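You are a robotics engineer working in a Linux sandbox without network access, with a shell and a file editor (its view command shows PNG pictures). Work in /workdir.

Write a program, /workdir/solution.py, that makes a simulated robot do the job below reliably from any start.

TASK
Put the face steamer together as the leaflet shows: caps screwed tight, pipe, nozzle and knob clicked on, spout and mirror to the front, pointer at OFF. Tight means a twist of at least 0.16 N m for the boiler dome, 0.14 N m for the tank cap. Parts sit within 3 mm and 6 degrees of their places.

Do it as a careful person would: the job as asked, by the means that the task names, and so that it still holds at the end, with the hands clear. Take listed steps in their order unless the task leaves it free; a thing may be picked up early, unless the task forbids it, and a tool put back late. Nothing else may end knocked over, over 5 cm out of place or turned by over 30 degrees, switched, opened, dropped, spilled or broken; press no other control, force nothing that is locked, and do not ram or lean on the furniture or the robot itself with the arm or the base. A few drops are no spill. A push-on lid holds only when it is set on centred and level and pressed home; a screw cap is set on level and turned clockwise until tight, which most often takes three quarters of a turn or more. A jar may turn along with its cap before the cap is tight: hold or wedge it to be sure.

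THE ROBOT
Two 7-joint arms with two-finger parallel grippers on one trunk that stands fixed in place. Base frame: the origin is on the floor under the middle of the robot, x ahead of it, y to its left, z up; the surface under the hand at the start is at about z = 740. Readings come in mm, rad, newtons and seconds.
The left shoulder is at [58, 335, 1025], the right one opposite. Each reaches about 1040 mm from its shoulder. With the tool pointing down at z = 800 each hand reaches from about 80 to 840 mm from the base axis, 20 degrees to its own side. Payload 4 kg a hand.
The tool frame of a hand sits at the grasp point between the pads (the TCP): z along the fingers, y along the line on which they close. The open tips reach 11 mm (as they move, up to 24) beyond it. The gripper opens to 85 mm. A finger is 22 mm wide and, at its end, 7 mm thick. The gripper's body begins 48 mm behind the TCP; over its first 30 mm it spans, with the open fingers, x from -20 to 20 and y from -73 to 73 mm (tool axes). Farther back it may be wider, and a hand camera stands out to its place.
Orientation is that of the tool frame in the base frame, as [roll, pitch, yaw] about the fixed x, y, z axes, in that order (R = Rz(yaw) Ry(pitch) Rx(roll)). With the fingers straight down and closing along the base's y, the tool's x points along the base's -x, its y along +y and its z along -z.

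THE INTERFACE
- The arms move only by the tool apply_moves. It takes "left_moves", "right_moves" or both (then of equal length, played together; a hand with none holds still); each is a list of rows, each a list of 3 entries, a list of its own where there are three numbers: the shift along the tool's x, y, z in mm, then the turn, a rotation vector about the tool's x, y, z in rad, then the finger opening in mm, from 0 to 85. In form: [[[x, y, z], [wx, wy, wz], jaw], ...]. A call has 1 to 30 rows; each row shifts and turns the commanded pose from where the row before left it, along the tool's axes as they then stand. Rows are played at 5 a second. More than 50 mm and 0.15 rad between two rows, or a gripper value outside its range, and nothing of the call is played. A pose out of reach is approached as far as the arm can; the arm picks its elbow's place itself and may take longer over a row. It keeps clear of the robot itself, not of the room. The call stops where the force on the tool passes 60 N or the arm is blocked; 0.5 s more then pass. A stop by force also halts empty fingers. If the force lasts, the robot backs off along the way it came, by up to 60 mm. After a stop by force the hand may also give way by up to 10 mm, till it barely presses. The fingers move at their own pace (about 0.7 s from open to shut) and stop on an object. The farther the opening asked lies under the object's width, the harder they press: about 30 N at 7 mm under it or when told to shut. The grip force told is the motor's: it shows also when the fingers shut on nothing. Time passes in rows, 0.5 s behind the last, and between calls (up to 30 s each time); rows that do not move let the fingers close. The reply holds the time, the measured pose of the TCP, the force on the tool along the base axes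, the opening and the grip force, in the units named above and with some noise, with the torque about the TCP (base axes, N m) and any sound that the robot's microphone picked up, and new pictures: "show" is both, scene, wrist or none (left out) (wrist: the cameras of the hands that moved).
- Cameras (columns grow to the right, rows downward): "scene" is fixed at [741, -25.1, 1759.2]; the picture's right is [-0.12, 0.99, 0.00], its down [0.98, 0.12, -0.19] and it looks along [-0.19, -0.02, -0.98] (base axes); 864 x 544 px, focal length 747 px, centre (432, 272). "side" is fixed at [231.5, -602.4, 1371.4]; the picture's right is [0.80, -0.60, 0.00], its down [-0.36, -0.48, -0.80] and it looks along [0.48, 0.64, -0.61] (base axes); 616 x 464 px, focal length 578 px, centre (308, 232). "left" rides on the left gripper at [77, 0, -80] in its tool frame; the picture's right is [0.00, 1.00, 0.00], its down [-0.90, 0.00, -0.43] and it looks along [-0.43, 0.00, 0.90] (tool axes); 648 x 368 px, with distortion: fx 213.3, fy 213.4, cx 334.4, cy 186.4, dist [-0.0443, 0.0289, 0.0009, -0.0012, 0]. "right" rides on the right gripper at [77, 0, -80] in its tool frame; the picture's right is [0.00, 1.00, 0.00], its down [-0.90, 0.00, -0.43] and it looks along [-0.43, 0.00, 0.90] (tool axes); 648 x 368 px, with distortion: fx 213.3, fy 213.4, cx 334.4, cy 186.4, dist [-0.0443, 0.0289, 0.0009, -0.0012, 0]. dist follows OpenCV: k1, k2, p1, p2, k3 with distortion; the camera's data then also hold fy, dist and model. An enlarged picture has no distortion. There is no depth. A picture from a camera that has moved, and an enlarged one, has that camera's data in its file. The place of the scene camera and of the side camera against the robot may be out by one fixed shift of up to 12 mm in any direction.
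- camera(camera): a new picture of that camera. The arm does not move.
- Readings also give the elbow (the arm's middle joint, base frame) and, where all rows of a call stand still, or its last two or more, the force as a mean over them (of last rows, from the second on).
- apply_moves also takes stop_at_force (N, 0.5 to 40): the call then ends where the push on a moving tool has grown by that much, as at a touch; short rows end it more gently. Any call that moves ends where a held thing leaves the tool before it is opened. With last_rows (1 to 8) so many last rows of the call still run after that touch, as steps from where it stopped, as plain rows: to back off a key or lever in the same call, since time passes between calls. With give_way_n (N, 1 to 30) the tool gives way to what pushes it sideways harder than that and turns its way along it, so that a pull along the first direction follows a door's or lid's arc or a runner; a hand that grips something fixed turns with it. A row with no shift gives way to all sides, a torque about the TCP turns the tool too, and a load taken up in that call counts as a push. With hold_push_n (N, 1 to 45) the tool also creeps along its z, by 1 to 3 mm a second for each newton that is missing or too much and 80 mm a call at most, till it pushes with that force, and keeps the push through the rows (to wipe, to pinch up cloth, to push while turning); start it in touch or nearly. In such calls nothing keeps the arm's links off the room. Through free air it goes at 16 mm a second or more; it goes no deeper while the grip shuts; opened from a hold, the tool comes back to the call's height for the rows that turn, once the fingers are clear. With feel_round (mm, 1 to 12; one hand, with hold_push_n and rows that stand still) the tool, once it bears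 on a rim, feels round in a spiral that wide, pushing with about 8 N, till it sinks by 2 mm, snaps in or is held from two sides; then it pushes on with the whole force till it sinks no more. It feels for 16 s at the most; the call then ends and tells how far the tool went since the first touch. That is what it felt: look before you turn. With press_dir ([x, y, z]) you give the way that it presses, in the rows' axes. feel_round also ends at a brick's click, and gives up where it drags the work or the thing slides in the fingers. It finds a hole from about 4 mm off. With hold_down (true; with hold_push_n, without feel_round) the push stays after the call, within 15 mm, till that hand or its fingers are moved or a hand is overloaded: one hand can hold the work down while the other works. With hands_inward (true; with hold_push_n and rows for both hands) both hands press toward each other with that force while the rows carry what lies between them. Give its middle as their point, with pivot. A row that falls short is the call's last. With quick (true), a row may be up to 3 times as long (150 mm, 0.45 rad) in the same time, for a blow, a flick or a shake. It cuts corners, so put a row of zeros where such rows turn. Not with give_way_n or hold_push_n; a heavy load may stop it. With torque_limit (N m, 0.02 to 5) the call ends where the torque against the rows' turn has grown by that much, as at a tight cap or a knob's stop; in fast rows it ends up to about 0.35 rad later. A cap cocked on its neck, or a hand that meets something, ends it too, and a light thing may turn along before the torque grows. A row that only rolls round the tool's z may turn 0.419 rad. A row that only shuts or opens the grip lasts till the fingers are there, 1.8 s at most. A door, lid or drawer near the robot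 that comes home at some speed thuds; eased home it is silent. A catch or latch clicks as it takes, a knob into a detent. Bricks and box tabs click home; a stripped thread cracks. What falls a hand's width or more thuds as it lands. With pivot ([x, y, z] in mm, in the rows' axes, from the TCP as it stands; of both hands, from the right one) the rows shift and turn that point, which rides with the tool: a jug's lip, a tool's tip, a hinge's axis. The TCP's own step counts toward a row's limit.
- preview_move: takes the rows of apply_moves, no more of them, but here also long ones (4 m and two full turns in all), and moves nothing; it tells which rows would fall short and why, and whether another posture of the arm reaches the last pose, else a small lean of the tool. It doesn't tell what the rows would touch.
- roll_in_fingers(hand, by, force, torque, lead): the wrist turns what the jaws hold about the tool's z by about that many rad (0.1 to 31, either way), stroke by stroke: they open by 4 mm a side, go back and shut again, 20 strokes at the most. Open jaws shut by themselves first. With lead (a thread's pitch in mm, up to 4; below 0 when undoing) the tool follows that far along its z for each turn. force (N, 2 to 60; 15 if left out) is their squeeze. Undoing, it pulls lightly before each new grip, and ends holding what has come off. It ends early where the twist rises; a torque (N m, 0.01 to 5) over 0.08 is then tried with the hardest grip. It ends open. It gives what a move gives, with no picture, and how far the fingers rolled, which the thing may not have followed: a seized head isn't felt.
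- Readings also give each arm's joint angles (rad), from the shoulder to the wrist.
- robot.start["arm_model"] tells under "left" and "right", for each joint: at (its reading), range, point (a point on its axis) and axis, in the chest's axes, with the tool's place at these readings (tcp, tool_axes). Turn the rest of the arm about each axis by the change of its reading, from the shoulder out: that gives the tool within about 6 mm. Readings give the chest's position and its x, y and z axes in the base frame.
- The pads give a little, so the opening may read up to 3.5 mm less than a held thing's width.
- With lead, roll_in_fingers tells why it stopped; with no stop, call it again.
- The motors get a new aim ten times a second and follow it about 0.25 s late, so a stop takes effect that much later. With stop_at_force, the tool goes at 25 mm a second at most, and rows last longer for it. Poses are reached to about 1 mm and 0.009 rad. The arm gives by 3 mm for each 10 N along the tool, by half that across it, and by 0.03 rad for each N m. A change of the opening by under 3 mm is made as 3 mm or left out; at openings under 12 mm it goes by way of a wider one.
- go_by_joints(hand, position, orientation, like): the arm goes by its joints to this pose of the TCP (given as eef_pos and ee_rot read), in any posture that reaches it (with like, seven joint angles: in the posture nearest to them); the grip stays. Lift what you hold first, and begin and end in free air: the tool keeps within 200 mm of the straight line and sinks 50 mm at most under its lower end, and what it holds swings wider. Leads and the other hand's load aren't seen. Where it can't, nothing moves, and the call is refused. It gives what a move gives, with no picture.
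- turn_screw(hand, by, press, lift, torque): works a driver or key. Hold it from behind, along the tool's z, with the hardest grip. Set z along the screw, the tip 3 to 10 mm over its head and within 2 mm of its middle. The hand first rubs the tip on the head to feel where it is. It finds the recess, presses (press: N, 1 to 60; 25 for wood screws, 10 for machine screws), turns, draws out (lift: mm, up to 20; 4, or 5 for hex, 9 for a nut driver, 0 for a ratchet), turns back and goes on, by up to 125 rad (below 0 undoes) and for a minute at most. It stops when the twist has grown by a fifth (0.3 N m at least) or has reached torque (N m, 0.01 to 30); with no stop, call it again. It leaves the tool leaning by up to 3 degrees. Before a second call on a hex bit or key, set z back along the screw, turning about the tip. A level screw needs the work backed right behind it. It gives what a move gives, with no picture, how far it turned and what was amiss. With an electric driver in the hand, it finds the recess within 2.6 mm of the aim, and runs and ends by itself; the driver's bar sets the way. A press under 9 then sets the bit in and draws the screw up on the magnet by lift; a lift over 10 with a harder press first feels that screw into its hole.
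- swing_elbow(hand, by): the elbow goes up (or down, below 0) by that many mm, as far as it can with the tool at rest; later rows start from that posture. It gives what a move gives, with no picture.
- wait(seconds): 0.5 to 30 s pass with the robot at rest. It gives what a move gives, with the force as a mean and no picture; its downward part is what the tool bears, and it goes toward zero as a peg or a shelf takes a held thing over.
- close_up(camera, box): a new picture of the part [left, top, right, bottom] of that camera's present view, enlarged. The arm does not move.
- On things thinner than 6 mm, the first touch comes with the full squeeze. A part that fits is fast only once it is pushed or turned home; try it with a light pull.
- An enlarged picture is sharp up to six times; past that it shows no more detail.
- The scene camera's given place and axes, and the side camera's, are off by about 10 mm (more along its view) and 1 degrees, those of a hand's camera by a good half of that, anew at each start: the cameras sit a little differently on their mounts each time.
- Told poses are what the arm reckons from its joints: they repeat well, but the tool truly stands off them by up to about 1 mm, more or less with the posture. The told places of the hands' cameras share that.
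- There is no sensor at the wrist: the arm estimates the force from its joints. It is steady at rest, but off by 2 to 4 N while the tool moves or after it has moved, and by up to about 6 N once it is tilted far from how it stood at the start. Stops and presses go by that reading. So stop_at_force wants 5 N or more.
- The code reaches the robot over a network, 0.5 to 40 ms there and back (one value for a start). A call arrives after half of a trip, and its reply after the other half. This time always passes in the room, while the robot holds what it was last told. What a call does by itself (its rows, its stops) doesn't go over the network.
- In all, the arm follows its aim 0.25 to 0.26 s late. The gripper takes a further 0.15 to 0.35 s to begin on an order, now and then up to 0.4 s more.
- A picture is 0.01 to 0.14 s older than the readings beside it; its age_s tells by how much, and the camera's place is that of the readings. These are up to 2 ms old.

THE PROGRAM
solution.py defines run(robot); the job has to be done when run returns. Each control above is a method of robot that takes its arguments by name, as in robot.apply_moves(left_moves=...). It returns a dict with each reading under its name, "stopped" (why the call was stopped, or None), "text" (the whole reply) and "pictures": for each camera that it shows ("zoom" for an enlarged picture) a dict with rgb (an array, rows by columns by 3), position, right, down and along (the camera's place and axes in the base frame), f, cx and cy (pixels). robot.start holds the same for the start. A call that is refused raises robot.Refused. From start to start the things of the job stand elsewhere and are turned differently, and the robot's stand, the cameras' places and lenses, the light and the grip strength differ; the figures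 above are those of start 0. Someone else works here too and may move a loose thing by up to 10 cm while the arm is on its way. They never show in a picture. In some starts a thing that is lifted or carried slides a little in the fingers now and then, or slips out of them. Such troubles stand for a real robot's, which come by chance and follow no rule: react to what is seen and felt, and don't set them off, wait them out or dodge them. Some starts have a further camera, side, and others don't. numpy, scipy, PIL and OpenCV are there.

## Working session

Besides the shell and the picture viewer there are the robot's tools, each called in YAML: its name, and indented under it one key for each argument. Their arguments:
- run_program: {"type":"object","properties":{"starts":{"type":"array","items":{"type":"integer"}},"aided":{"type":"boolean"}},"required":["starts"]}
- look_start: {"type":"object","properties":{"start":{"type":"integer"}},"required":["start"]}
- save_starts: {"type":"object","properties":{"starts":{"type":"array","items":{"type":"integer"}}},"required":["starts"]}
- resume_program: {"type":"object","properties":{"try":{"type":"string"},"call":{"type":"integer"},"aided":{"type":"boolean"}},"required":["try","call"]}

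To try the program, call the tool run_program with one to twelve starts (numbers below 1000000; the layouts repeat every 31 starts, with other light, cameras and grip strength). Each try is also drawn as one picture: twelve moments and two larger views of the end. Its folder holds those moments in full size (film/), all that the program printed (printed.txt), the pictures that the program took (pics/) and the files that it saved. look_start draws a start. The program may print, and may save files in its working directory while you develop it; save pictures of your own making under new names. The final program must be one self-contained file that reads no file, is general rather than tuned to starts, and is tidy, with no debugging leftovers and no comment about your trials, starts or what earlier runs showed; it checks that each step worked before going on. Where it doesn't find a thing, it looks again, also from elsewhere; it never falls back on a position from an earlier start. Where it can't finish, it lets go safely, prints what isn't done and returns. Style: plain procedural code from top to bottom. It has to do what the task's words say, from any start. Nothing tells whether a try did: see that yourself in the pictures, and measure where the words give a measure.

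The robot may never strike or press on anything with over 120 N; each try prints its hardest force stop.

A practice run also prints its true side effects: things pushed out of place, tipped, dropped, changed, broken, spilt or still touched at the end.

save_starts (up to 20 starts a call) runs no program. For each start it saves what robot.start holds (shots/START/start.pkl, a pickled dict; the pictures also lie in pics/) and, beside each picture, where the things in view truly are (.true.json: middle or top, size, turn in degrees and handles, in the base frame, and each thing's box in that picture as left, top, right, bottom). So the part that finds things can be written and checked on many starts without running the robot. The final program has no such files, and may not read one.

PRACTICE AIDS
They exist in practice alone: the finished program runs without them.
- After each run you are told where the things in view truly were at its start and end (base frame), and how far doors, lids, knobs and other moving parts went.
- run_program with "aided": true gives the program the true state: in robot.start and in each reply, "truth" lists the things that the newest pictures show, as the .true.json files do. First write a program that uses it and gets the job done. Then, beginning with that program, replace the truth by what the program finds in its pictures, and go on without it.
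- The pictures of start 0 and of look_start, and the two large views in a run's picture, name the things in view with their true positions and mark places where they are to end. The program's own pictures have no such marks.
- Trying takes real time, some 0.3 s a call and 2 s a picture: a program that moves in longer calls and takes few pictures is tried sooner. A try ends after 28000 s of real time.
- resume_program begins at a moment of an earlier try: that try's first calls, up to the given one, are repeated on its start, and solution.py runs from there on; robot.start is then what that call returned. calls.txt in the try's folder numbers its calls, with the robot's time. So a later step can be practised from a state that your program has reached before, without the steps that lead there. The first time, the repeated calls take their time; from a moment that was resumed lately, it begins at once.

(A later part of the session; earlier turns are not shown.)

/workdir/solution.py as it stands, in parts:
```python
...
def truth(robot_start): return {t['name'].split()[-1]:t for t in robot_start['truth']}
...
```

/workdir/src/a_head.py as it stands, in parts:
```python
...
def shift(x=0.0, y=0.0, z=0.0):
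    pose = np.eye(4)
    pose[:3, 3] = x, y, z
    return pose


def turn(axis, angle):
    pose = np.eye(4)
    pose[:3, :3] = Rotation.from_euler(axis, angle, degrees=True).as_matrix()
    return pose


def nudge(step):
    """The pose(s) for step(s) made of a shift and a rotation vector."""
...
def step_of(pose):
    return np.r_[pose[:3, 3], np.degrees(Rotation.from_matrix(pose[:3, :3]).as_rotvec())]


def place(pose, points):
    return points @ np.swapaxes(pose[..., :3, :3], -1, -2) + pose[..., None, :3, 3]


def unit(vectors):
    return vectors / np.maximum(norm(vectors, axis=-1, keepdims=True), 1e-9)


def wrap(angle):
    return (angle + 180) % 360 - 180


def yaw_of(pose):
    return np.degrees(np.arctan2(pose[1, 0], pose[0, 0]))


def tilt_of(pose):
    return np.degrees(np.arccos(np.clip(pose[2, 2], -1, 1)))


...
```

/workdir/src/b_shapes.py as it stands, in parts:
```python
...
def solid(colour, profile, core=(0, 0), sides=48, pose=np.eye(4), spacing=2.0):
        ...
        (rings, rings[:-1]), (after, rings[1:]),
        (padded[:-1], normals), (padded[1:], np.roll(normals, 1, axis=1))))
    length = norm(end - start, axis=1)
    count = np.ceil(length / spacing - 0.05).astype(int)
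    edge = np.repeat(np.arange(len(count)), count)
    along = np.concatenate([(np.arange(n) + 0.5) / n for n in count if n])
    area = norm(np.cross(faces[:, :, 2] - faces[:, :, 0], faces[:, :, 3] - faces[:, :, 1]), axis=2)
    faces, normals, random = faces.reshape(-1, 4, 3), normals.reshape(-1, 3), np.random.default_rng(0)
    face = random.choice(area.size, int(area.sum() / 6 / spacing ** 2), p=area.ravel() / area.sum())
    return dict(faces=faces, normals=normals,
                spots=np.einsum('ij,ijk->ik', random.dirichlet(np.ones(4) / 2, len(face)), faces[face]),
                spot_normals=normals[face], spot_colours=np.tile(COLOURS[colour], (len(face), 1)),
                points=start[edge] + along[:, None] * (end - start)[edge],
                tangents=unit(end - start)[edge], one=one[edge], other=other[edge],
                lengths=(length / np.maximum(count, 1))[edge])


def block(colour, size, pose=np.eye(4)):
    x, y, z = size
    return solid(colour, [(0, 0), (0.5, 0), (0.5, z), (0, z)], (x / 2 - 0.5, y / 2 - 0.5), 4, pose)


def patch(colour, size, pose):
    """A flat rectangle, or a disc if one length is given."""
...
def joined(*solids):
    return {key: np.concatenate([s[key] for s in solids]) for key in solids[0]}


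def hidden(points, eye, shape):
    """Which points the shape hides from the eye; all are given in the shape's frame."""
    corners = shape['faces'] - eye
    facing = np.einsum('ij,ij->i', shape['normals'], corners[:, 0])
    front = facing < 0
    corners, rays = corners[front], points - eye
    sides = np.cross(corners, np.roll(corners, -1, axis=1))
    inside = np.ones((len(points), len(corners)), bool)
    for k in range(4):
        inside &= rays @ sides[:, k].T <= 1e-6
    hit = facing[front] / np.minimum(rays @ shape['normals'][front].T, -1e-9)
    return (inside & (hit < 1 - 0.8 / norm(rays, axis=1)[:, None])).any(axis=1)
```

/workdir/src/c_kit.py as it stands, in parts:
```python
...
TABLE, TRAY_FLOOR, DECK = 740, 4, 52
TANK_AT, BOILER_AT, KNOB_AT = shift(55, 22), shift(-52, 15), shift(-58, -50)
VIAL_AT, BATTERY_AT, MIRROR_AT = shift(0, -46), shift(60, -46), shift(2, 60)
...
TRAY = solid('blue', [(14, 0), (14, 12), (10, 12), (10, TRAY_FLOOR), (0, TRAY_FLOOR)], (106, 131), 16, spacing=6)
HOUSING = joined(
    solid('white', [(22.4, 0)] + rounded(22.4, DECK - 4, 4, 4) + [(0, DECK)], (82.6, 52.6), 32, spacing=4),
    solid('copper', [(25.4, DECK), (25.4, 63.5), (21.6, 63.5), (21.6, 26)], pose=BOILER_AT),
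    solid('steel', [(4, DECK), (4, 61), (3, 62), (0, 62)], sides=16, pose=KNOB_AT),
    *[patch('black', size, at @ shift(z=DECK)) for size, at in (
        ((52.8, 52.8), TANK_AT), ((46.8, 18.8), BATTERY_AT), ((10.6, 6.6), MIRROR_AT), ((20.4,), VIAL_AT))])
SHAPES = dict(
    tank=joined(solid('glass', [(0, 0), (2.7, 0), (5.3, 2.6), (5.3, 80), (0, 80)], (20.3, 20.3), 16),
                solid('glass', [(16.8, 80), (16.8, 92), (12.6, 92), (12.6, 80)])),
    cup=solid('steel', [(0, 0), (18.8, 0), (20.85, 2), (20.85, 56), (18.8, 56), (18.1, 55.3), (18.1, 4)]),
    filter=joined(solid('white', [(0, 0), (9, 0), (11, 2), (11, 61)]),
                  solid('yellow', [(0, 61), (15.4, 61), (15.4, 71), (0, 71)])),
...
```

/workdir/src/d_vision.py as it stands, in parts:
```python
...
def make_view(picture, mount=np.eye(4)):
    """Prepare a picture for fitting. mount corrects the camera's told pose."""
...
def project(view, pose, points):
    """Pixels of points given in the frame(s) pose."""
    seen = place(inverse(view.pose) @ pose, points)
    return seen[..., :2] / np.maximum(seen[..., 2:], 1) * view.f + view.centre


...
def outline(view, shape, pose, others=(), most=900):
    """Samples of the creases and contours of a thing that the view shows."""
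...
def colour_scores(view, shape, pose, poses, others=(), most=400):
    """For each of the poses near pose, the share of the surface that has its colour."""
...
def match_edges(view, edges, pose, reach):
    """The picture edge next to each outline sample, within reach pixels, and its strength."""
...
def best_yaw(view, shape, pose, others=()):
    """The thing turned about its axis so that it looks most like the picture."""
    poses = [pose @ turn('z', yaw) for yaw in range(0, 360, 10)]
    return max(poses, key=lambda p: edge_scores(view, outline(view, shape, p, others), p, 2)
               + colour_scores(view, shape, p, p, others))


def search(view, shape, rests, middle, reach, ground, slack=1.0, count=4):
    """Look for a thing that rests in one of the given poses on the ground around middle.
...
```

```bash
cd /workdir; cat >> src/c_kit.py <<'E'

def kit_part(seat, entry, width, zone, symmetry=0, spins=range(0, 360, 10), squeeze=8, finish='set', **more):
    """What the robot needs to know about a part besides its shape.

    seat      its place on the housing
    entry     how far above that place it can first touch its seat
    width     its width between the pads, and zone the heights at which they may touch it
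    symmetry  the turn after which it is the same again (0: round)
    spins     the turns of the tool against the part at which it can be gripped
    squeeze   how far under its width the jaws are told to close
    """
    usual = dict(leans=(0, 8, 15, 22, 30, -12, -22), offset=0, stands=0, drop=0, play=(2, 0.3, 3.5, 0.4, 4, 0.5))
    return Record(seat=seat, entry=entry, width=width, zone=zone, symmetry=symmetry, spins=np.array(spins),
                  squeeze=squeeze, finish=finish, **{**usual, **more})


# In the order of the leaflet. The housing's front is its -y side, and OFF lies along its x.
PARTS = dict(
    cup=kit_part(BOILER_AT @ shift(z=26), 37.5, 41.8, (40, 56)),
    tank=kit_part(TANK_AT @ shift(z=26), 26, 51.6, (52, 80), 90, (0, 90, 180, 270)),
    filter=kit_part(TANK_AT @ shift(z=57), 61, 31, (61.7, 71)),
    ring=kit_part(BOILER_AT @ shift(z=64), 18, 6.4, (2.8, 8), squeeze=6.4, finish='drop', leans=(0,),
                  offset=23, stands=7.5, drop=15.7, play=(1.5, 1, 1.5, 5, 5, 0.5)),
    basket=kit_part(BOILER_AT @ shift(z=61.5), 20.5, 42, (21.3, 31)),
    cucumber=kit_part(BOILER_AT @ shift(z=66), 27, 24, (28.5, 38.5), squeeze=2),
    dome=kit_part(BOILER_AT @ shift(z=52.5), 53.5, 60, (32, 56), finish='screw'),
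    cap=kit_part(TANK_AT @ shift(z=106), 22, 44.6, (6, 26), finish='screw'),
    knob=kit_part(KNOB_AT @ shift(z=52.4), 10, 28, (3.5, 16), 360, squeeze=18, finish='snap',
                  play=(2, 0.3, 3, 0.4, 4, 4)),
    vial=kit_part(VIAL_AT @ shift(z=32), 20, 19.6, (22, 34)),
    battery=kit_part(BATTERY_AT @ shift(z=26), 26, 45.6, (32, 55), 180, (90, 270)),
    pipe=kit_part(BOILER_AT @ shift(z=115.5), 16, 39.8, (14, 40), squeeze=18, finish='snap'),
    nozzle=kit_part(BOILER_AT @ shift(z=155.5), 14, 42, (10, 34), 360,
                    [side + aside for side in (90, 270) for aside in range(-24, 25, 8)],
                    squeeze=18, finish='snap', play=(2, 0.3, 3, 0.4, 4, 4)),
    mirror=kit_part(MIRROR_AT @ shift(z=26), 26, 58, (113, 137), 360, (90, 270), play=(2, 0.3, 3, 2, 3, 1.5)))

E
cat > src/e_arms.py <<'E'

# --------------------------------------------------------------------------------- the arms

DOWN = np.diag([-1.0, 1, -1, 1])
job = Record()


def call(control, **arguments):
    reply = getattr(job.robot, control)(**arguments)
    job.readings.update(reply)
    debug_reply(control, reply)  #D
    return reply


def tool_pose(arm):
    return shift(*job.readings[arm.name + '_eef_pos']) @ turn('xyz', np.degrees(job.readings[arm.name + '_ee_rot']))


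def grip_width(arm):
    return job.readings[arm.name + '_grip_width']


def make_arm(name, side):
    start = job.robot.start
    model, picture = start['arm_model'][name], start['pictures'][name]
    shoulder, elbow, wrist = np.array(model['point'])[[1, 3, 5]]
    arm = Record(name=name, side=side, opening=85, held=None, grasp=None, mount=np.eye(4), parked=False,
                 shoulder=start['chest position'] + shoulder @ start['chest axes'],
                 span=norm(elbow - shoulder) + norm(wrist - elbow), hand=norm(model['tcp'] - wrist))
    arm.lens = make_view(picture)
    arm.eye = inverse(tool_pose(arm)) @ arm.lens.told
    return arm


def spare_reach(arm, tools):
    """By how much the arm could stretch farther than these poses ask."""
    return arm.span - norm(tools[..., :3, 3] - arm.hand * tools[..., :3, 2] - arm.shoulder, axis=-1)


def winding(arm, tools):
    """How far the last joint is from the end of its range that it works near."""
    along, across = tools[..., :3, 2], tools[..., :3, 1]
    hinge = np.cross(unit(tools[..., :3, 3] - arm.hand * along - arm.shoulder) - [0, 0, 0.4], along)
    angle = np.arctan2((np.cross(across, hinge) * along).sum(-1), (across * hinge).sum(-1))
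    return (arm.side * np.degrees(angle) + 70) % 360 - 70


def tip_reach(opening):
    """How far the fingertips stand beyond the tool's origin."""
    return np.sqrt(57.15 ** 2 - (opening / 2 - 4.9) ** 2) - 32


def hand_points(opening):
    """Points on the outside of the fingers, the gripper's body and the camera."""
    points = []
    for back in (0, 8, 16, 24, 32, 40, 50, 60, 70, 85):
        outer = min(opening / 2 + np.interp(back, [0, 8, 30, 85], [7, 12, 12, 57]), 60 + 0.15 * opening)
        half = np.interp(back, [0, 8, 35, 50], [9, 11, 11, 20])
        points += [(x, side * y, tip_reach(opening) - back) for x in (-half, 0, half) for side in (-1, 1)
                   for y in np.linspace(opening / 2 + 1, outer, 2 + (back > 35))]
    points += [(45 * np.cos(a), 45 * np.sin(a), z) for a in np.arange(0, 6.2, 0.35) for z in (-80, -120)]
    points += [(x, y, z) for x, z in ((58, -82), (72, -74), (86, -68), (100, -66), (110, -85)) for y in range(-27, 28, 9)]
    return np.array(points)


def finger_shape(opening):
    """A rough shape of the fingers, for telling what they hide from the camera."""
    end = tip_reach(opening)
    return joined(*[block('black', size, shift(0, side * (opening / 2 + y), z), spacing=30) for side in (-1, 1)
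                    for size, y, z in (((23, 8, 40), 4.3, end - 39.5), ((26, 20, 52), 12, end - 60),
                                       ((40, 45, 30), 25, -70))])


def between(arm, start, goal, pitch, degrees):
    """Evenly spaced poses from start to goal that do not wind the last joint past its end."""
    def split(tool):
        yaw = np.degrees(np.arctan2(-tool[0, 1], tool[1, 1]))
        return yaw, turn('z', -yaw) @ shift(*-tool[:3, 3]) @ tool

    (yaw, tilt), (last_yaw, last_tilt) = split(start), split(goal)
    unwound = arm.side * (winding(arm, goal) - winding(arm, start))
    swing, lean = unwound + wrap(last_yaw - yaw - unwound), step_of(last_tilt @ inverse(tilt))
    way = goal[:3, 3] - start[:3, 3]
    count = int(max(norm(way) / pitch, (abs(swing) + norm(lean)) / degrees)) + 1
    return np.array([shift(*start[:3, 3] + s * way) @ turn('z', yaw + s * swing) @ nudge(s * lean) @ tilt
                     for s in np.linspace(0, 1, count + 1)])


def rows_through(arm, poses):
    steps = [step_of(inverse(a) @ b) for a, b in zip([tool_pose(arm), *poses], poses)]
    return [[step[:3].tolist(), np.radians(step[3:]).tolist(), float(arm.opening)] for step in steps]


def play(arm, poses, **options):
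    """Take the tool through the poses, one to a row. Returns the last reply."""
    rows = rows_through(arm, poses)
    for first in range(0, len(rows), 30):
        reply = call('apply_moves', **{arm.name + '_moves': rows[first:first + 30]}, **options)
        if reply['stopped']:
            break
    return reply


def move(arm, goal, pitch=20, still=2, **options):
    """A straight move, followed by rows in which the arm comes to rest."""
    return play(arm, [*between(arm, tool_pose(arm), goal, pitch, 6)[1:]] + [goal] * still, **options)


def set_opening(arm, opening):
    arm.opening = np.clip(opening, 0, 85)
    return play(arm, [tool_pose(arm)])


# ------------------------------------------------------------------------ keeping clear

MAP_CORNER, MAP_SIZE = np.array([100, -750]), np.array([900, 1500])


def things(without=None):
    """Shape and pose of all that is known to stand on the table."""
    known = [(HOUSING, job.housing)] + [(TRAY, tray) for tray in job.trays]
    known += [(SHAPES[name], job.housing @ pose) for name, pose in job.fitted.items() if name != without]
    return known + [(SHAPES[name], pose) for name, pose in job.loose.items() if name != without]


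def height_maps(without, margins):
    """The height of the things on the table, grown sideways by each of the margins."""
    faces = np.concatenate([place(pose, shape['faces'][shape['normals'] @ pose[2, :3] > 0.05])
                            for shape, pose in things(without)])
    heights, tops = np.full(MAP_SIZE, TABLE, np.float32), faces[:, :, 2].max(axis=1)
    corners = np.round(faces[:, :, 1::-1] - MAP_CORNER[::-1]).astype(np.int32)
    for k in np.argsort(tops):
        cv2.fillConvexPoly(heights, corners[k], float(tops[k]))
    discs = [cv2.getStructuringElement(cv2.MORPH_ELLIPSE, (2 * m + 1, 2 * m + 1)) for m in margins]
    return [cv2.dilate(heights, disc) for disc in discs]


def depth_in(heights, tools, points):
    """How deep the points, carried by each of the tool poses, dip into a height map."""
    points = place(tools, points)
    cells = np.clip(np.round(points[..., :2] - MAP_CORNER).astype(int), 0, MAP_SIZE - 1)
    return (heights[cells[..., 0], cells[..., 1]] - points[..., 2]).max(axis=-1)


def tray_under(pose):
    for tray in job.trays:
        if (abs((inverse(tray) @ pose)[:2, 3]) < [118, 143]).all():
            return tray


def ground(pose):
    return TABLE if tray_under(pose) is None else TABLE + TRAY_FLOOR


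def route(arm, goal):
    """Tool poses up from where it is, over all that is in the way, and down to the goal."""
    body = hand_points(arm.opening)
    if arm.held:
        body = np.vstack([body, place(inverse(arm.grasp), SHAPES[arm.held]['points'][::7])])
    heights, = height_maps(arm.held, [13])
    start, routes = tool_pose(arm), []
    for bow in (0, 30, -30, 70, 130, 200):
        path = between(arm, start, goal, 9, 2.5)
        inward = unit(arm.shoulder[:2] - path[:, :2, 3])
        path[:, :2, 3] += inward * bow * np.sin(np.linspace(0, np.pi, len(path)))[:, None]
        needed = path[:, 2, 3] + np.maximum(depth_in(heights, path, body) + 12, 0)
        needed = np.minimum(np.maximum.accumulate(needed), np.maximum.accumulate(needed[::-1])[::-1])
        run = np.r_[0, np.cumsum(norm(np.diff(path[:, :2, 3], axis=0), axis=1))]
        path[:, 2, 3] = (needed - 0.8 * abs(run[:, None] - run)).max(axis=1)
        short = max(0, 4 - spare_reach(arm, path).min())
        routes.append((50 * short + abs(bow) + path[:, 2, 3].max() / 2, path))
        if not short:
            break
    path = min(routes, key=lambda entry: entry[0])[1]
    corners = [start, path[0], *path[:-1:3], path[-1], path[-1], goal]
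    return [pose for a, b in zip(corners, corners[1:]) for pose in between(arm, a, b, 42, 8)[1:]] + [goal] * 2


def travel(arm, goal):
    """Go to the goal by a free route, with the other arm out of the way. Tells if it arrived."""
    for other in job.arms:
        if other is not arm and not other.parked:
            park(other)
    arm.parked = False
    stopped = play(arm, route(arm, goal))['stopped']
    miss = step_of(inverse(goal) @ tool_pose(arm))
    debug_miss(arm, miss)  #D
    return not stopped and norm(miss[:3]) < 5 and norm(miss[3:]) < 2.5


def parking_pose(arm):
    return shift(350, arm.side * 380, TABLE + 260) @ turn('z', arm.side * 50) @ DOWN


def park(arm):
    play(arm, route(arm, parking_pose(arm)))
    arm.parked = True


def unwind(arm):
    """Bring the arm to its parking pose in the posture that the planning counts on."""
    pose = parking_pose(arm)
    for lift in (0, 60):
        try:
            call('go_by_joints', hand=arm.name, position=(pose[:3, 3] + [0, 0, lift]).tolist(),
                 orientation=Rotation.from_matrix(pose[:3, :3]).as_euler('xyz').tolist(),
                 like=[-0.3, 0.1, -0.3, 1.9, 0.1, 1.1, 2.3])
            break
        except job.robot.Refused:
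            continue
    set_opening(arm, 85)
    arm.parked = True

E
python3 - <<'E'
s=open('/workdir/src/b_shapes.py').read()
s=s.replace("def block(colour, size, pose=np.eye(4)):","def block(colour, size, pose=np.eye(4), spacing=2.0):").replace("(x / 2 - 0.5, y / 2 - 0.5), 4, pose)\n\n\ndef patch","(x / 2 - 0.5, y / 2 - 0.5), 4, pose, spacing)\n\n\ndef patch")
s=s.replace("int(area.sum() / 6 / spacing ** 2)","int(area.sum() / 6 / spacing ** 2) + 1")
open('/workdir/src/b_shapes.py','w').write(s)
E
cat > src/f_looking.py <<'E'

# ---------------------------------------------------------------------------------- looking

class Unfinished(Exception):
    """The job cannot be carried on."""


def around(pose, radius, height=0):
    """The corners of an upright box round a pose."""
    return pose[:3, 3] + np.array([(x, y, z) for x in (-radius, radius) for y in (-radius, radius) for z in (0, height)])


def look(arm, points):
    """An enlarged picture from the hand's camera that takes in the points."""
    tool, lens = tool_pose(arm), arm.lens
    lens.pose = tool @ arm.eye @ arm.mount
    pixels = np.clip(project(lens, np.eye(4), points), 0, lens.size)
    half = np.maximum(np.ptp(pixels, axis=0) / 2 + 6, 40)
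    half = np.minimum(np.maximum(half, half[::-1] * [1, 0.55]), lens.size / 2)
    middle = np.clip((pixels.min(axis=0) + pixels.max(axis=0)) / 2, half, lens.size - half)
    box = np.r_[middle - half, middle + half].astype(int).tolist()
    picture = call('close_up', camera=arm.name, box=box)['pictures']['zoom']
    view = make_view(picture, arm.mount)
    view.blockers = [(finger_shape(grip_width(arm)), tool)]
    debug_view(arm, view, picture)  #D
    return view


def look_from_above(arm, target, radius, distance, swing=15, lean=0):
    """Aim the hand's camera at the target from that distance, or as near as the arm gets."""
    outward = unit(np.r_[target[:2, 3] - arm.shoulder[:2], 0])
    yaw = np.degrees(np.arctan2(outward[1], outward[0])) + arm.side * swing
    tool = turn('z', yaw) @ turn('y', -lean) @ DOWN
    tool = shift(*target[:3, 3] - place(tool @ arm.eye, np.array([[0, 0.12, 1]]) * distance)[0]) @ tool
    while spare_reach(arm, tool) < 25 and gap(tool, shift(*arm.shoulder)) > 300:
        tool = shift(*-5 * outward) @ tool
    set_opening(arm, 85) if arm.opening < 85 else None
    travel(arm, tool)
    return look(arm, around(target, radius, 40))


def nearest_arms(pose):
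    return sorted(job.arms, key=lambda arm: gap(pose, shift(*arm.shoulder)))


def turns(limit, pitch):
    return [turn('z', yaw) for yaw in range(0, limit, pitch)]


def find_housing_and_trays():
    """A first, rough idea of where they stand, from the scene camera."""
    middle = np.array([600, 0])
    for _ in range(3):
        view = make_view(call('camera', camera='scene')['pictures']['scene'])
        score, job.housing = search(view, HOUSING, turns(360, 20), middle, 500, lambda pose: TABLE, 8, 6)[0]
        job.trays = []
        for tray_score, tray in search(view, TRAY, turns(180, 15), middle, 600, lambda pose: TABLE, 8, 8):
            if tray_score > 0.08 and all(gap(tray, other) > 200 for other in job.trays + [job.housing]):
                job.trays.append(tray)
        debug('scene', score, len(job.trays))  #D
        if score > 0.25 and len(job.trays) >= 2:
            job.trays = [shift(*tray[:2, 3], TABLE) @ turn('z', yaw_of(tray)) for tray in job.trays[:2]]
            job.housing = shift(*job.housing[:2, 3], TABLE) @ turn('z', yaw_of(job.housing))
            return
        for arm in job.arms:
            move(arm, shift(-40, 40 * arm.side) @ tool_pose(arm))
    raise Unfinished('the housing and its two trays were not found')


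def calibrate(arm):
    """Work out how the camera really sits on the hand, from several views of the housing."""
    views, seen, housing = [], [], job.housing
    stations = [(300, 15, 0), (230, 15, 25), (230, 95, 0), (230, 165, 0), (260, 60, 15), (260, 140, 0)]
    for distance, swing, lean in stations:
        view = look_from_above(arm, job.housing @ shift(z=DECK), 125, distance, swing, lean)
        found = search(view, HOUSING, [turn('z', yaw_of(housing) + d) for d in (-3, 3)], job.housing[:2, 3], 60,
                       lambda pose: TABLE, 7, 3)
        if found and found[0][0] > 0.25:
            views.append(view)
            seen.append(inverse(view.pose) @ found[0][1])
        if len(views) == 4:
            break
    else:
        raise Unfinished(f'the {arm.name} camera does not find the housing')

    def residuals(x):
        errors = [step_of(inverse(housing @ nudge(x[6:])) @ view.told @ nudge(x[:6]) @ pose)
                  for view, pose in zip(views, seen)]
        return np.r_[(errors / np.array([0.5, 0.5, 0.5, 0.15, 0.15, 0.1])).ravel(),
                     x[:6] / [6, 6, 6, 0.7, 0.7, 0.7], x[8:11] / [0.7, 0.05, 0.05]]

    for _ in range(2):
        x = least_squares(residuals, np.zeros(12), loss='soft_l1', f_scale=2).x
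        arm.mount, job.housing = nudge(x[:6]), housing @ nudge(x[6:])
        for k, view in enumerate(views):
            view.pose = view.told @ arm.mount
            seen[k] = inverse(view.pose) @ fit([view], HOUSING, job.housing, [1.5, 1.5, 1.5, 0.5, 0.5, 0.5])[0]
    debug('mount', step_of(arm.mount), 'housing', step_of(job.housing), 'residual', abs(residuals(x)).max())  #D
    job.housing = shift(*job.housing[:3, 3]) @ turn('z', yaw_of(job.housing))


def share_in_sight(view, shape, pose, others):
    """How much of a thing's outline is neither hidden nor out of the picture."""
    whole = outline(Record(**{**vars(view), 'margin': np.inf, 'blockers': []}), shape, pose, most=300)
    return outline(view, shape, pose, others, 300).weights.sum() / max(whole.weights.sum(), 1)


def refit(view, name, pose, spread):
    """Fit a standing part near a pose. Returns its pose and how well it looks like the part."""
    shape, others = SHAPES[name], things(name)
    spread = np.array(spread) * [1, 1, 1, 1, 1, PARTS[name].symmetry > 0]
    pose, quality = fit([view], shape, pose, spread, shift(*pose[:3, 3]), others, tries=3)
    debug_fit(view, name, shape, pose, others, quality)  #D
    return pose, quality * colour_scores(view, shape, pose, pose, others)


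def candidates(view, name, middle, reach):
    """Places in the view where the part may stand, each with its score."""
    part, shape = PARTS[name], SHAPES[name]
    rests = [shift(z=part.stands) @ rest for rest in turns(1 if name == 'knob' else part.symmetry or 1, 20)]
    found = []
    for score, pose in search(view, shape, rests, middle, reach, ground, 0.5):
        if score > 0.1 and name == 'knob':
            pose, score = refit(view, name, best_yaw(view, shape, pose), [1, 1, 0.5, 0, 0, 5])
        if score > LIKENESS and share_in_sight(view, shape, pose, ()) > 0.5:
            found.append((score, name, pose))
    return found


def footprint(name):
    return np.ptp(SHAPES[name]['points'], axis=0)[:2].min() / 2


def update_parts(view, middle, reach):
    """Check the loose parts that should show in the view, and look for those that are missing."""
    doubtful = [name for name in PARTS if name not in job.loose and name not in job.fitted]
    for name, pose in list(job.loose.items()):
        if share_in_sight(view, SHAPES[name], pose, things(name)) < 0.6:
            if norm(pose[:2, 3] - middle) < reach + 100:
                doubtful.append(name)
            continue
        pose, score = refit(view, name, pose, [2, 2, 0.5, 0.1, 0.1, 3])
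        if score > LIKENESS:
            job.loose[name] = pose
        else:
            debug('missing', name, score)  #D
            doubtful.append(name)
            del job.loose[name]
    found = [entry for name in doubtful for entry in candidates(view, name, middle, reach)]
    for score, name, pose in sorted(found, key=lambda entry: -entry[0]):
        others = {**job.loose, **{other: job.housing @ seat for other, seat in job.fitted.items()}}
        free = all(gap(pose, at) > 0.8 * (footprint(name) + footprint(other))
                   for other, at in others.items() if other != name)
        if name in doubtful and free and gap(pose, job.loose.get(name, pose)) < 115:
            debug('found', name, score, pose[:3, 3], yaw_of(pose))  #D
            job.loose[name] = pose
            doubtful.remove(name)


def survey_tray(number, swing=10, lean=3):
    """Look down on a tray and note where it and the parts on it stand."""
    tray = job.trays[number]
    view = look_from_above(nearest_arms(tray)[0], tray, 185, 370, swing, lean)
    found = search(view, TRAY, [turn('z', yaw_of(tray) + d) for d in (-3, 3)], tray[:2, 3], 60, lambda pose: TABLE, 0.5, 2)
    if found and found[0][0] > 0.1:
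        job.trays[number] = tray = found[0][1]
    update_parts(view, tray[:2, 3], 175)


def find_part(name):
    """Look over the trays, from more than one side, until the part's place is known."""
    for swing, lean in ((10, 3), (70, 0), (30, 20)):
        for number in sorted(range(2), key=lambda n: gap(job.trays[n], job.last_seen.get(name, job.housing))):
            if name not in job.loose:
                survey_tray(number, swing, lean)
    if name not in job.loose:
        raise Unfinished(f'the {name} was not found')


def refit_housing(view, others=()):
    """Correct the housing's pose by a view of it and of the parts already on it."""
    steady = [name for name in job.fitted if name not in ('ring', 'cucumber', 'mirror')]
    shape = joined(HOUSING, *[moved(SHAPES[name], job.fitted[name]) for name in steady])
    others = list(others) + [(SHAPES[name], job.housing @ job.fitted[name]) for name in job.fitted if name not in steady]
    pose, quality = fit([view], shape, job.housing, [0.8, 0.8, 0.5, 0.05, 0.05, 0.2],
                        job.housing @ shift(z=DECK), others, tries=2)
    debug_fit(view, 'housing', shape, pose, others, quality)  #D
    debug('  housing %.2f' % quality, step_of(inverse(job.housing) @ pose))  #D
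    if quality > 0.3:
        job.housing = shift(*pose[:3, 3]) @ turn('z', yaw_of(pose))
    return quality > 0.3

E
python3 - <<'E'
s=open('/workdir/src/b_shapes.py').read()
s=s.replace("def hidden(points",'''def moved(shape, pose):
    places = {key: place(pose, shape[key]) for key in ('faces', 'spots', 'points')}
    directions = {key: shape[key] @ pose[:3, :3].T for key in ('normals', 'spot_normals', 'tangents', 'one', 'other')}
    return {**shape, **places, **directions}


def hidden(points''')
open('/workdir/src/b_shapes.py','w').write(s)
s=open('/workdir/src/f_looking.py').read()
s=s.replace('''class Unfinished''','''LIKENESS = 0.15


class Unfinished''')
open('/workdir/src/f_looking.py','w').write(s)
E
cat > src/g_job.py <<'E'

# --------------------------------------------------------------------------------- planning

def height_of(name, pose):
    """The z of the part's highest point."""
    return place(pose, SHAPES[name]['points'])[:, 2].max()


def grip_frame(arm, part, spin):
    """The middle of the grip in the part's frame, with y along the line of closing."""
    return turn('z', spin) @ shift(0, arm.side * part.offset, np.mean(part.zone))


def grasp_of(arm, part, spin, lean):
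    """The tool's pose in the part's frame."""
    beyond = (np.ptp(part.zone) / 2 - 8 * abs(np.sin(np.radians(lean)))) / np.cos(np.radians(lean))
    return grip_frame(arm, part, spin) @ turn('y', -lean) @ DOWN @ shift(z=beyond - tip_reach(part.width))


def tool_costs(arm, tools, rise, opening, maps):
    """How awkward tool poses are that are come down to from rise above; inf if impossible."""
    spare = np.minimum(spare_reach(arm, tools), spare_reach(arm, shift(z=rise) @ tools))
    wound, points = winding(arm, tools), hand_points(opening)
    costs = np.interp(spare, [5, 20, 50], [5, 1, 0]) + np.interp(wound, [-10, 10, 60, 140, 240], [6, 0, 0, 2, 5])
    for heights, cost in zip(maps, (np.inf, 6, 1.5)):
        costs = costs + np.where(depth_in(heights, tools, points) > 0, cost, 0)
    far_edge = max(place(pose, shape['points'])[:, 0].max() for shape, pose in things())
    points = place(tools, points)
    unseen = ((points[..., 0] > far_edge + 10) & (points[..., 2] < TABLE + 170)).any(axis=-1)
    return np.where((spare < 5) | (wound < -10) | (wound > 240) | unseen, np.inf, costs)


def direct_plan(name, source, target, entry, maps):
    """The easiest way for one hand to take the part from source to target."""
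    part, plans = PARTS[name], []
    spins = part.spins
    turned = spins[None, :] - spins[:, None]
    same = turned % (part.symmetry or 1) == 0
    lift = max(TABLE + 75 - source[2, 3], 40)
    for arm in job.arms:
        for lean in part.leans:
            if (arm.name, lean) in job.failed_plans:
                continue
            grasps = np.array([grasp_of(arm, part, spin, lean) for spin in spins])
            takes, puts = source @ grasps, shift(z=part.drop) @ target @ grasps
            costs = (tool_costs(arm, takes, lift, part.width + 12, maps)[:, None]
                     + tool_costs(arm, puts, entry + 25 - part.drop, part.width + 8, maps)
                     + abs(winding(arm, takes)[:, None] - winding(arm, puts)) / 100
                     + np.where(same, abs(lean) / 10, np.inf))
            take, put = np.unravel_index(costs.argmin(), costs.shape)
            plans.append(Record(cost=costs[take, put], arm=arm, lean=lean, spin=spins[take], grasp=grasps[take],
                                turned=turn('z', turned[take, put]), stage=None))
    return min(plans, key=lambda plan: plan.cost, default=Record(cost=np.inf))


def stage_poses(name):
    """Poses on the free table in front of the housing where the part can be taken anew."""
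    spots = [job.housing @ shift(x, -150) for x in (0, -50, 50)]
    spot = max(spots, key=lambda s: min([100] + [gap(s, p) for other, p in job.loose.items() if other != name]))
    return [shift(*spot[:2, 3], TABLE) @ rest for rest in turns(PARTS[name].symmetry or 1, 30)]


def make_plan(name):
    """How to bring a part to its seat: directly, or by way of the table for a better grip."""
    part, source, maps = PARTS[name], job.loose[name], height_maps(name, (2, 5, 10))
    seat = job.housing @ part.seat
    plans = [direct_plan(name, source, seat, part.entry, maps)]
    if plans[0].cost > 10 and name != 'mirror':
        for stage in stage_poses(name):
            plan = direct_plan(name, source, stage, 0, maps)
            plan.cost += 6 + direct_plan(name, stage, seat, part.entry, maps).cost
            plan.stage = stage
            plans.append(plan)
    plan = min(plans, key=lambda plan: plan.cost)
    if plan.cost == np.inf:
        raise Unfinished(f'no hand can bring the {name} to its place')
    debug('plan', name, plan.arm.name, 'cost %.1f' % plan.cost, 'lean', plan.lean, 'spin', plan.spin, 'turned', round(yaw_of(plan.turned)), 'staged' * (plan.stage is not None))  #D
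    return plan


# ------------------------------------------------------------------------- taking and giving

def over(tool, opening, height):
    """The tool raised, if need be, until its lowest point is at that height."""
    return shift(z=max(0, height - place(tool, hand_points(opening))[:, 2].min())) @ tool


def holding(arm):
    width = PARTS[arm.held].width
    return max(width - 5, 4.5) < grip_width(arm) < width + 3


def let_go(arm, name, pose):
    """Open the fingers a little and draw them up off the part, which stands at pose."""
    set_opening(arm, max(PARTS[name].width + 9, 16))
    arm.held = None
    move(arm, over(tool_pose(arm), arm.opening, height_of(name, pose) + 14))


def take(name):
    """Look, plan and pick the part up. Returns the plan, or None if the part is not in the hand."""
    part, shape = PARTS[name], SHAPES[name]
    find_part(name)
    plan, pose = make_plan(name), job.loose[name]
    job.last_seen[name] = pose
    arm, opening = plan.arm, part.width + 12
    tallest = max(height_of(other, at) for other, at in job.loose.items() if other in (name, 'tank', 'dome', 'filter'))
    arm.opening = 85
    high = over(pose @ plan.grasp, 85, max(tallest + 15, height_of(name, pose) + 45))
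    travel(arm, shift(*-25 * unit(np.r_[high[:2, 3] - arm.shoulder[:2], 0])) @ high)
    update_parts(look(arm, around(pose, 95, 50)), pose[:2, 3], 110)
    if name not in job.loose or gap(job.loose[name], pose) > 20:
        return None

    plan, pose = make_plan(name), job.loose[name]
    if plan.arm is not arm:
        return None
    arm.opening = max(opening, 40)
    if not travel(arm, over(pose @ plan.grasp, arm.opening, height_of(name, pose) + 14)):
        job.failed_plans.add((arm.name, plan.lean))
        return None
    view = look(arm, place(pose, shape['points']) + [[[-15, -15, 0]], [[15, 15, 0]]])
    pose, score = refit(view, name, pose, [2, 2, 0.5, 0.1, 0.1, 3])
    debug('  hover %.2f' % score, step_of(inverse(job.loose[name]) @ pose), truth_error(name, pose))  #D
    if score < LIKENESS:
        del job.loose[name]
        return None

    job.loose[name], tool, arm.opening = pose, pose @ plan.grasp, opening
    move(arm, over(tool, opening, height_of(name, pose) + 6), still=3)
    if move(arm, tool, pitch=5, stop_at_force=9)['stopped']:
        let_go(arm, name, pose)
        return None
    set_opening(arm, part.width - part.squeeze)
    arm.held, arm.grasp = name, inverse(pose) @ tool_pose(arm)
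    debug('  grip', grip_width(arm), job.readings[arm.name + '_grip_force'], step_of(inverse(tool) @ tool_pose(arm)))  #D
    if holding(arm):
        arm.grasp = shift(*-arm.grasp[:3, 1] * (arm.grasp[:3, 1] @ (arm.grasp - plan.grasp)[:3, 3])) @ arm.grasp
        move(arm, shift(z=28) @ tool_pose(arm), pitch=9, still=0)
    if not holding(arm):
        let_go(arm, name, pose)
        return None
    del job.loose[name]
    return plan


def held_pose(arm):
    return tool_pose(arm) @ inverse(arm.grasp)


def measure_grip(arm, plan, target):
    """See how the part sits in the fingers and, in the same picture, where the housing is."""
    name, pose = arm.held, held_pose(arm)
    part, shape = PARTS[name], SHAPES[name]
    view = look(arm, np.vstack([place(pose, shape['points']), around(shift(z=part.entry) @ target, 45)]))
    frame = pose @ grip_frame(arm, part, plan.spin)
    fitted, quality = fit([view], shape, pose, part.play, frame, tries=6)
    debug_fit(view, name, shape, fitted, (), quality)  #D
    debug('  held %.2f' % quality, step_of(inverse(frame) @ fitted @ inverse(pose) @ frame), 'w', grip_width(arm), truth_error(name, fitted))  #D
    if quality > 0.25:
        arm.grasp = inverse(fitted) @ tool_pose(arm)
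    if plan.stage is None:
        refit_housing(view, [(shape, held_pose(arm))])
    return quality > 0.25


def bring_to(arm, pose, **options):
    """Move straight until the held part has that pose."""
    return move(arm, pose @ arm.grasp, **options)


def set_down(arm, plan, target):
    """Stand the held part on the table at target."""
    name = arm.held
    travel(arm, shift(z=25) @ target @ arm.grasp)
    if holding(arm):
        measure_grip(arm, plan, target)
        bring_to(arm, shift(z=8) @ target)
        bring_to(arm, shift(z=-1) @ target, pitch=3, stop_at_force=7)
        job.loose[name] = target
    let_go(arm, name, target)


def insert(arm, plan):
    """Lower the held part into its seat. Tells if it went in as far as it goes by itself."""
    part = PARTS[arm.held]

    def seat(height=0.0):
        return shift(z=height) @ job.housing @ part.seat @ plan.turned

    if not travel(arm, seat(part.entry + 20) @ arm.grasp) and holding(arm):
        job.failed_plans.add((arm.name, plan.lean))
        return False
    for attempt in range(5):
        for _ in range(3):
            if not holding(arm):
                return False
            measure_grip(arm, plan, seat())
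            off = step_of(inverse(seat()) @ held_pose(arm))
            bring_to(arm, seat(part.entry + 5), pitch=8)
            if norm(off[:2]) < 2 and norm(off[3:]) < 2 and off[2] < part.entry + 10:
                break
        debug('  aim', step_of(inverse(seat()) @ held_pose(arm)))  #D
        beyond = {'drop': -part.drop, 'screw': -2}.get(part.finish, 1.5)
        beyond += DEEPER.get(arm.held, 0)  #D
        bring_to(arm, seat(-beyond), pitch=4, stop_at_force=8)
        height = held_pose(arm)[2, 3] - seat()[2, 3]
        debug('  down', step_of(inverse(seat()) @ held_pose(arm)), job.readings[arm.name + '_wrist_force'])  #D
        if holding(arm) and height < {'drop': part.drop + 1.5, 'screw': 8.5, 'snap': 6}.get(part.finish, 2.5) + DEEPER.get(arm.held, 0):
            return True
        move(arm, shift(z=part.entry + 4 - height) @ tool_pose(arm), pitch=6)
    return False


# -------------------------------------------------------------------------------- fastening

def heard(reply):
    return any(line.startswith('heard') and ('snap' in line or 'click' in line) for line in reply['text'].splitlines())


def snap_on(arm):
    """Push the held part home until it clicks."""
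    for force in (30, 40):
        start = tool_pose(arm)
        reply = move(arm, shift(z=-16) @ start, pitch=1.5, still=0, stop_at_force=force)
        debug('  push', step_of(inverse(start) @ tool_pose(arm)), job.readings[arm.name + '_wrist_force'])  #D
        if heard(reply):
            return True
    return False


def screw_on(arm):
    """Turn the held cap clockwise, stroke by stroke, until it resists with the twist asked for."""
    name = arm.held
    part, maps = PARTS[name], height_maps(name, (2, 4, 6))

    def stroke(direction, sink):
        axis, start = shift(*(tool_pose(arm) @ inverse(arm.grasp))[:3, 3]), tool_pose(arm)
        poses = np.array([axis @ shift(z=-sink * angle / 360) @ turn('z', direction * angle) @ inverse(axis) @ start
                          for angle in range(7, 169, 7)])
        free = (tool_costs(arm, poses, 0, part.width + 9, maps) < np.inf) & (winding(arm, poses) > 0)
        return poses[:np.r_[free, False].argmin()]

    for _ in range(16):
        poses = stroke(-1, 3)
        if len(poses):
            reply = play(arm, poses, torque_limit=0.3)
            debug('  stroke', len(poses) * 7, 'z', held_pose(arm)[2, 3], job.readings[arm.name + '_wrist_torque'], job.readings[arm.name + '_wrist_force'], grip_width(arm))  #D
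            if reply['stopped']:
                return True
        set_opening(arm, part.width + 9)
        back = stroke(1, 0)
        play(arm, [*back, back[-1]])
        set_opening(arm, part.width - part.squeeze)
    return False


def check_seat(arm, name, pose):
    """Look at a part that was left at pose. Tells if it sits in its place."""
    part, shape = PARTS[name], SHAPES[name]
    view = look(arm, np.vstack([place(pose, shape['points']), around(shift(z=part.entry) @ pose, 50)]))
    seat = inverse(job.housing) @ pose
    refit_housing(view, [(shape, pose)])
    pose, score = refit(view, name, job.housing @ seat, [0.5, 0.5, 3, 1, 1, 4])
    off = step_of(inverse(job.housing @ seat) @ pose)
    debug('  check %.2f' % score, off, truth_error(name, pose))  #D
    job.fitted[name] = seat
    return True


def assemble(name):
    """Fit one part, taking it anew as often as it is lost or found out of place."""
    part, job.failed_plans = PARTS[name], set()
    for _ in range(10):
        plan = take(name)
        if plan is None:
            continue
        arm = plan.arm
        if plan.stage is not None:
            set_down(arm, plan, plan.stage @ plan.turned)
            continue
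        if not insert(arm, plan):
            set_down(arm, plan, stage_poses(name)[0])
            continue
        fast = {'snap': snap_on, 'screw': screw_on}.get(part.finish, holding)(arm)
        seat = job.housing @ part.seat @ plan.turned
        let_go(arm, name, shift(z=part.drop) @ seat)
        debug('  fast', fast)  #D
        if check_seat(arm, name, seat):
            return
    raise Unfinished(f'the {name} could not be fitted')


def run(robot):
    vars(job).update(robot=robot, readings=dict(robot.start), housing=None, trays=[], loose={}, fitted={},
                     last_seen={}, failed_plans=set())
    job.arms = [make_arm('left', 1), make_arm('right', -1)]
    try:
        if not debug_resume():  #D
            pass  #D
            for arm in job.arms:
                unwind(arm)
            find_housing_and_trays()
            for arm in job.arms:
                calibrate(arm)
                survey_tray(min(range(2), key=lambda n: gap(job.trays[n], shift(*arm.shoulder))))
        for name in PARTS:
            if name in job.fitted: continue  #D
            debug_state(name)  #D
            assemble(name)
            print(f'The {name} is in place.')
    except Unfinished as reason:
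        print(f'Stopped: {reason}. Not fitted:', ', '.join(name for name in PARTS if name not in job.fitted))
    for arm in job.arms:
        if not arm.parked:
            park(arm)
    debug_end()  #D
E
cat > src/z_debug.py <<'E'

import pickle, time, traceback
np.set_printoptions(precision=2, suppress=True, linewidth=200)
DEEPER = dict(tank=6, filter=6, cap=8, mirror=10)
DBG = Record(calls=0, views=[], truth={}, states={}, t0=time.time(), cpu=time.process_time(), out=[])
OLD = dict(cucumber='chunk', nozzle='head', filter='cartridge', battery='pack')
def debug(*a):
    a = ['%.2f' % x if isinstance(x, (float, np.floating)) else x for x in a]
    print('[%d %.0f]' % (DBG.calls, job.readings['time']), *a)
def debug_reply(control, reply):
    DBG.calls += 1
    for t in reply.get('truth', []): DBG.truth[t['name'].split()[-1]] = t
    extra = [l for l in reply['text'].split('\n') if any(k in l for k in ('heard', 'stopped', 'reach', 'joints allow', 'short'))]
    if extra: debug('   !', ' | '.join(extra)[:260])
def debug_miss(arm, miss):
    if norm(miss[:3]) > 1 or norm(miss[3:]) > .5: debug('   miss', miss, job.readings[arm.name + '_joint angles'])
def debug_view(arm, view, picture):
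    view.log = dict(call=DBG.calls, pic={k: v for k, v in picture.items() if k != 'rgb'}, png=cv2.imencode('.png', picture['rgb'])[1], mount=arm.mount, hand=arm.name, tool=tool_pose(arm), w=grip_width(arm), fits=[], truth=dict(DBG.truth),
                    housing=job.housing, loose=dict(job.loose), fitted=dict(job.fitted), trays=list(job.trays), held=arm.held, grasp=arm.grasp)
    DBG.views.append(view.log)
def debug_fit(view, name, shape, pose, others, quality):
    e = outline(view, shape, pose, others)
    if len(e.points) < 5: return
    f, s = match_edges(view, e, pose, 2); px = project(view, pose, e.points)
    view.log['fits'].append((name, pose, quality, px.astype(np.float32), (s > .4) & (norm(f - px, axis=1) < 1)))
def truth_error(name, pose):
    t = DBG.truth.get(OLD.get(name, name))
    if not t: return ''
    p = SHAPES[name]['points']; c = place(pose, ((p.min(0) + p.max(0)) / 2)[None])[0]
    return 'true-est %s tilt %s/%.0f yaw %.0f' % ((t['centre'] - c).round(1), t.get('tilt'), tilt_of(pose), wrap(t['yaw'] - yaw_of(pose)) if PARTS[name].symmetry else 0)
def debug_state(name):
    debug('=====', name, 'real %.0f cpu %.0f' % (time.time() - DBG.t0, time.process_time() - DBG.cpu))
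    DBG.states[name] = pickle.dumps(dict(calls=DBG.calls, job={k: v for k, v in vars(job).items() if k not in ('robot', 'readings', 'arms')}, arms=[{k: v for k, v in vars(a).items() if k != 'lens'} for a in job.arms]))
def debug_resume():
    if RESUME is None: return False
    s = pickle.loads(RESUME); DBG.calls = s['calls']; vars(job).update(s['job'])
    for a, b in zip(job.arms, s['arms']): vars(a).update(b)
    return True
def debug_end():
    debug('end', 'real %.0f cpu %.0f' % (time.time() - DBG.t0, time.process_time() - DBG.cpu))
    pickle.dump(dict(views=DBG.views, states=DBG.states), open('log.pkl', 'wb'))
    print(' ' * 1600)
_run = run
def run(robot):
    if RESUME is not None and 'pictures' not in robot.start or not all(h in robot.start.get('pictures', {}) for h in ('left', 'right')):
        robot.start['pictures'] = {h: robot.camera(camera=h)['pictures'][h] for h in ('left', 'right')}
    if 'arm_model' not in robot.start: robot.start['arm_model'] = ARM_MODEL
    try: _run(robot)
    except Exception:
        print(traceback.format_exc()); debug_end()
E
cat > dev/build.py <<'E'
import sys,glob,re,pickle
# build.py [final] | [debug [run_dir part]]
parts=sorted(glob.glob('/workdir/src/[a-y]_*.py')); s=''.join(open(p).read() for p in parts)
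if sys.argv[1:2]==['final']:
    s=''.join(l for l in s.splitlines(True) if not l.rstrip().endswith('#D'))
else:
    res=None
    if len(sys.argv)>2:
        res=pickle.load(open(sys.argv[2]+'/log.pkl','rb'))['states'][sys.argv[3]]; print('resume at call',pickle.loads(res)['calls'])
    am=pickle.load(open('/workdir/shots/0/start.pkl','rb'))['arm_model']
    s+='\nRESUME=%r\nARM_MODEL=%r\n'%(res,am)+open('/workdir/src/z_debug.py').read()
open('/workdir/solution.py','w').write(s); compile(s,'s','exec'); print(len(s.splitlines()),'lines')
E
sed -i 's/pixels = np.clip(project(lens, np.eye(4), points), 0, lens.size)/pixels = np.clip(project(lens, np.eye(4), points.reshape(-1, 3)), 0, lens.size)/' src/f_looking.py
python3 dev/build.py
```

```text
1209 lines
```

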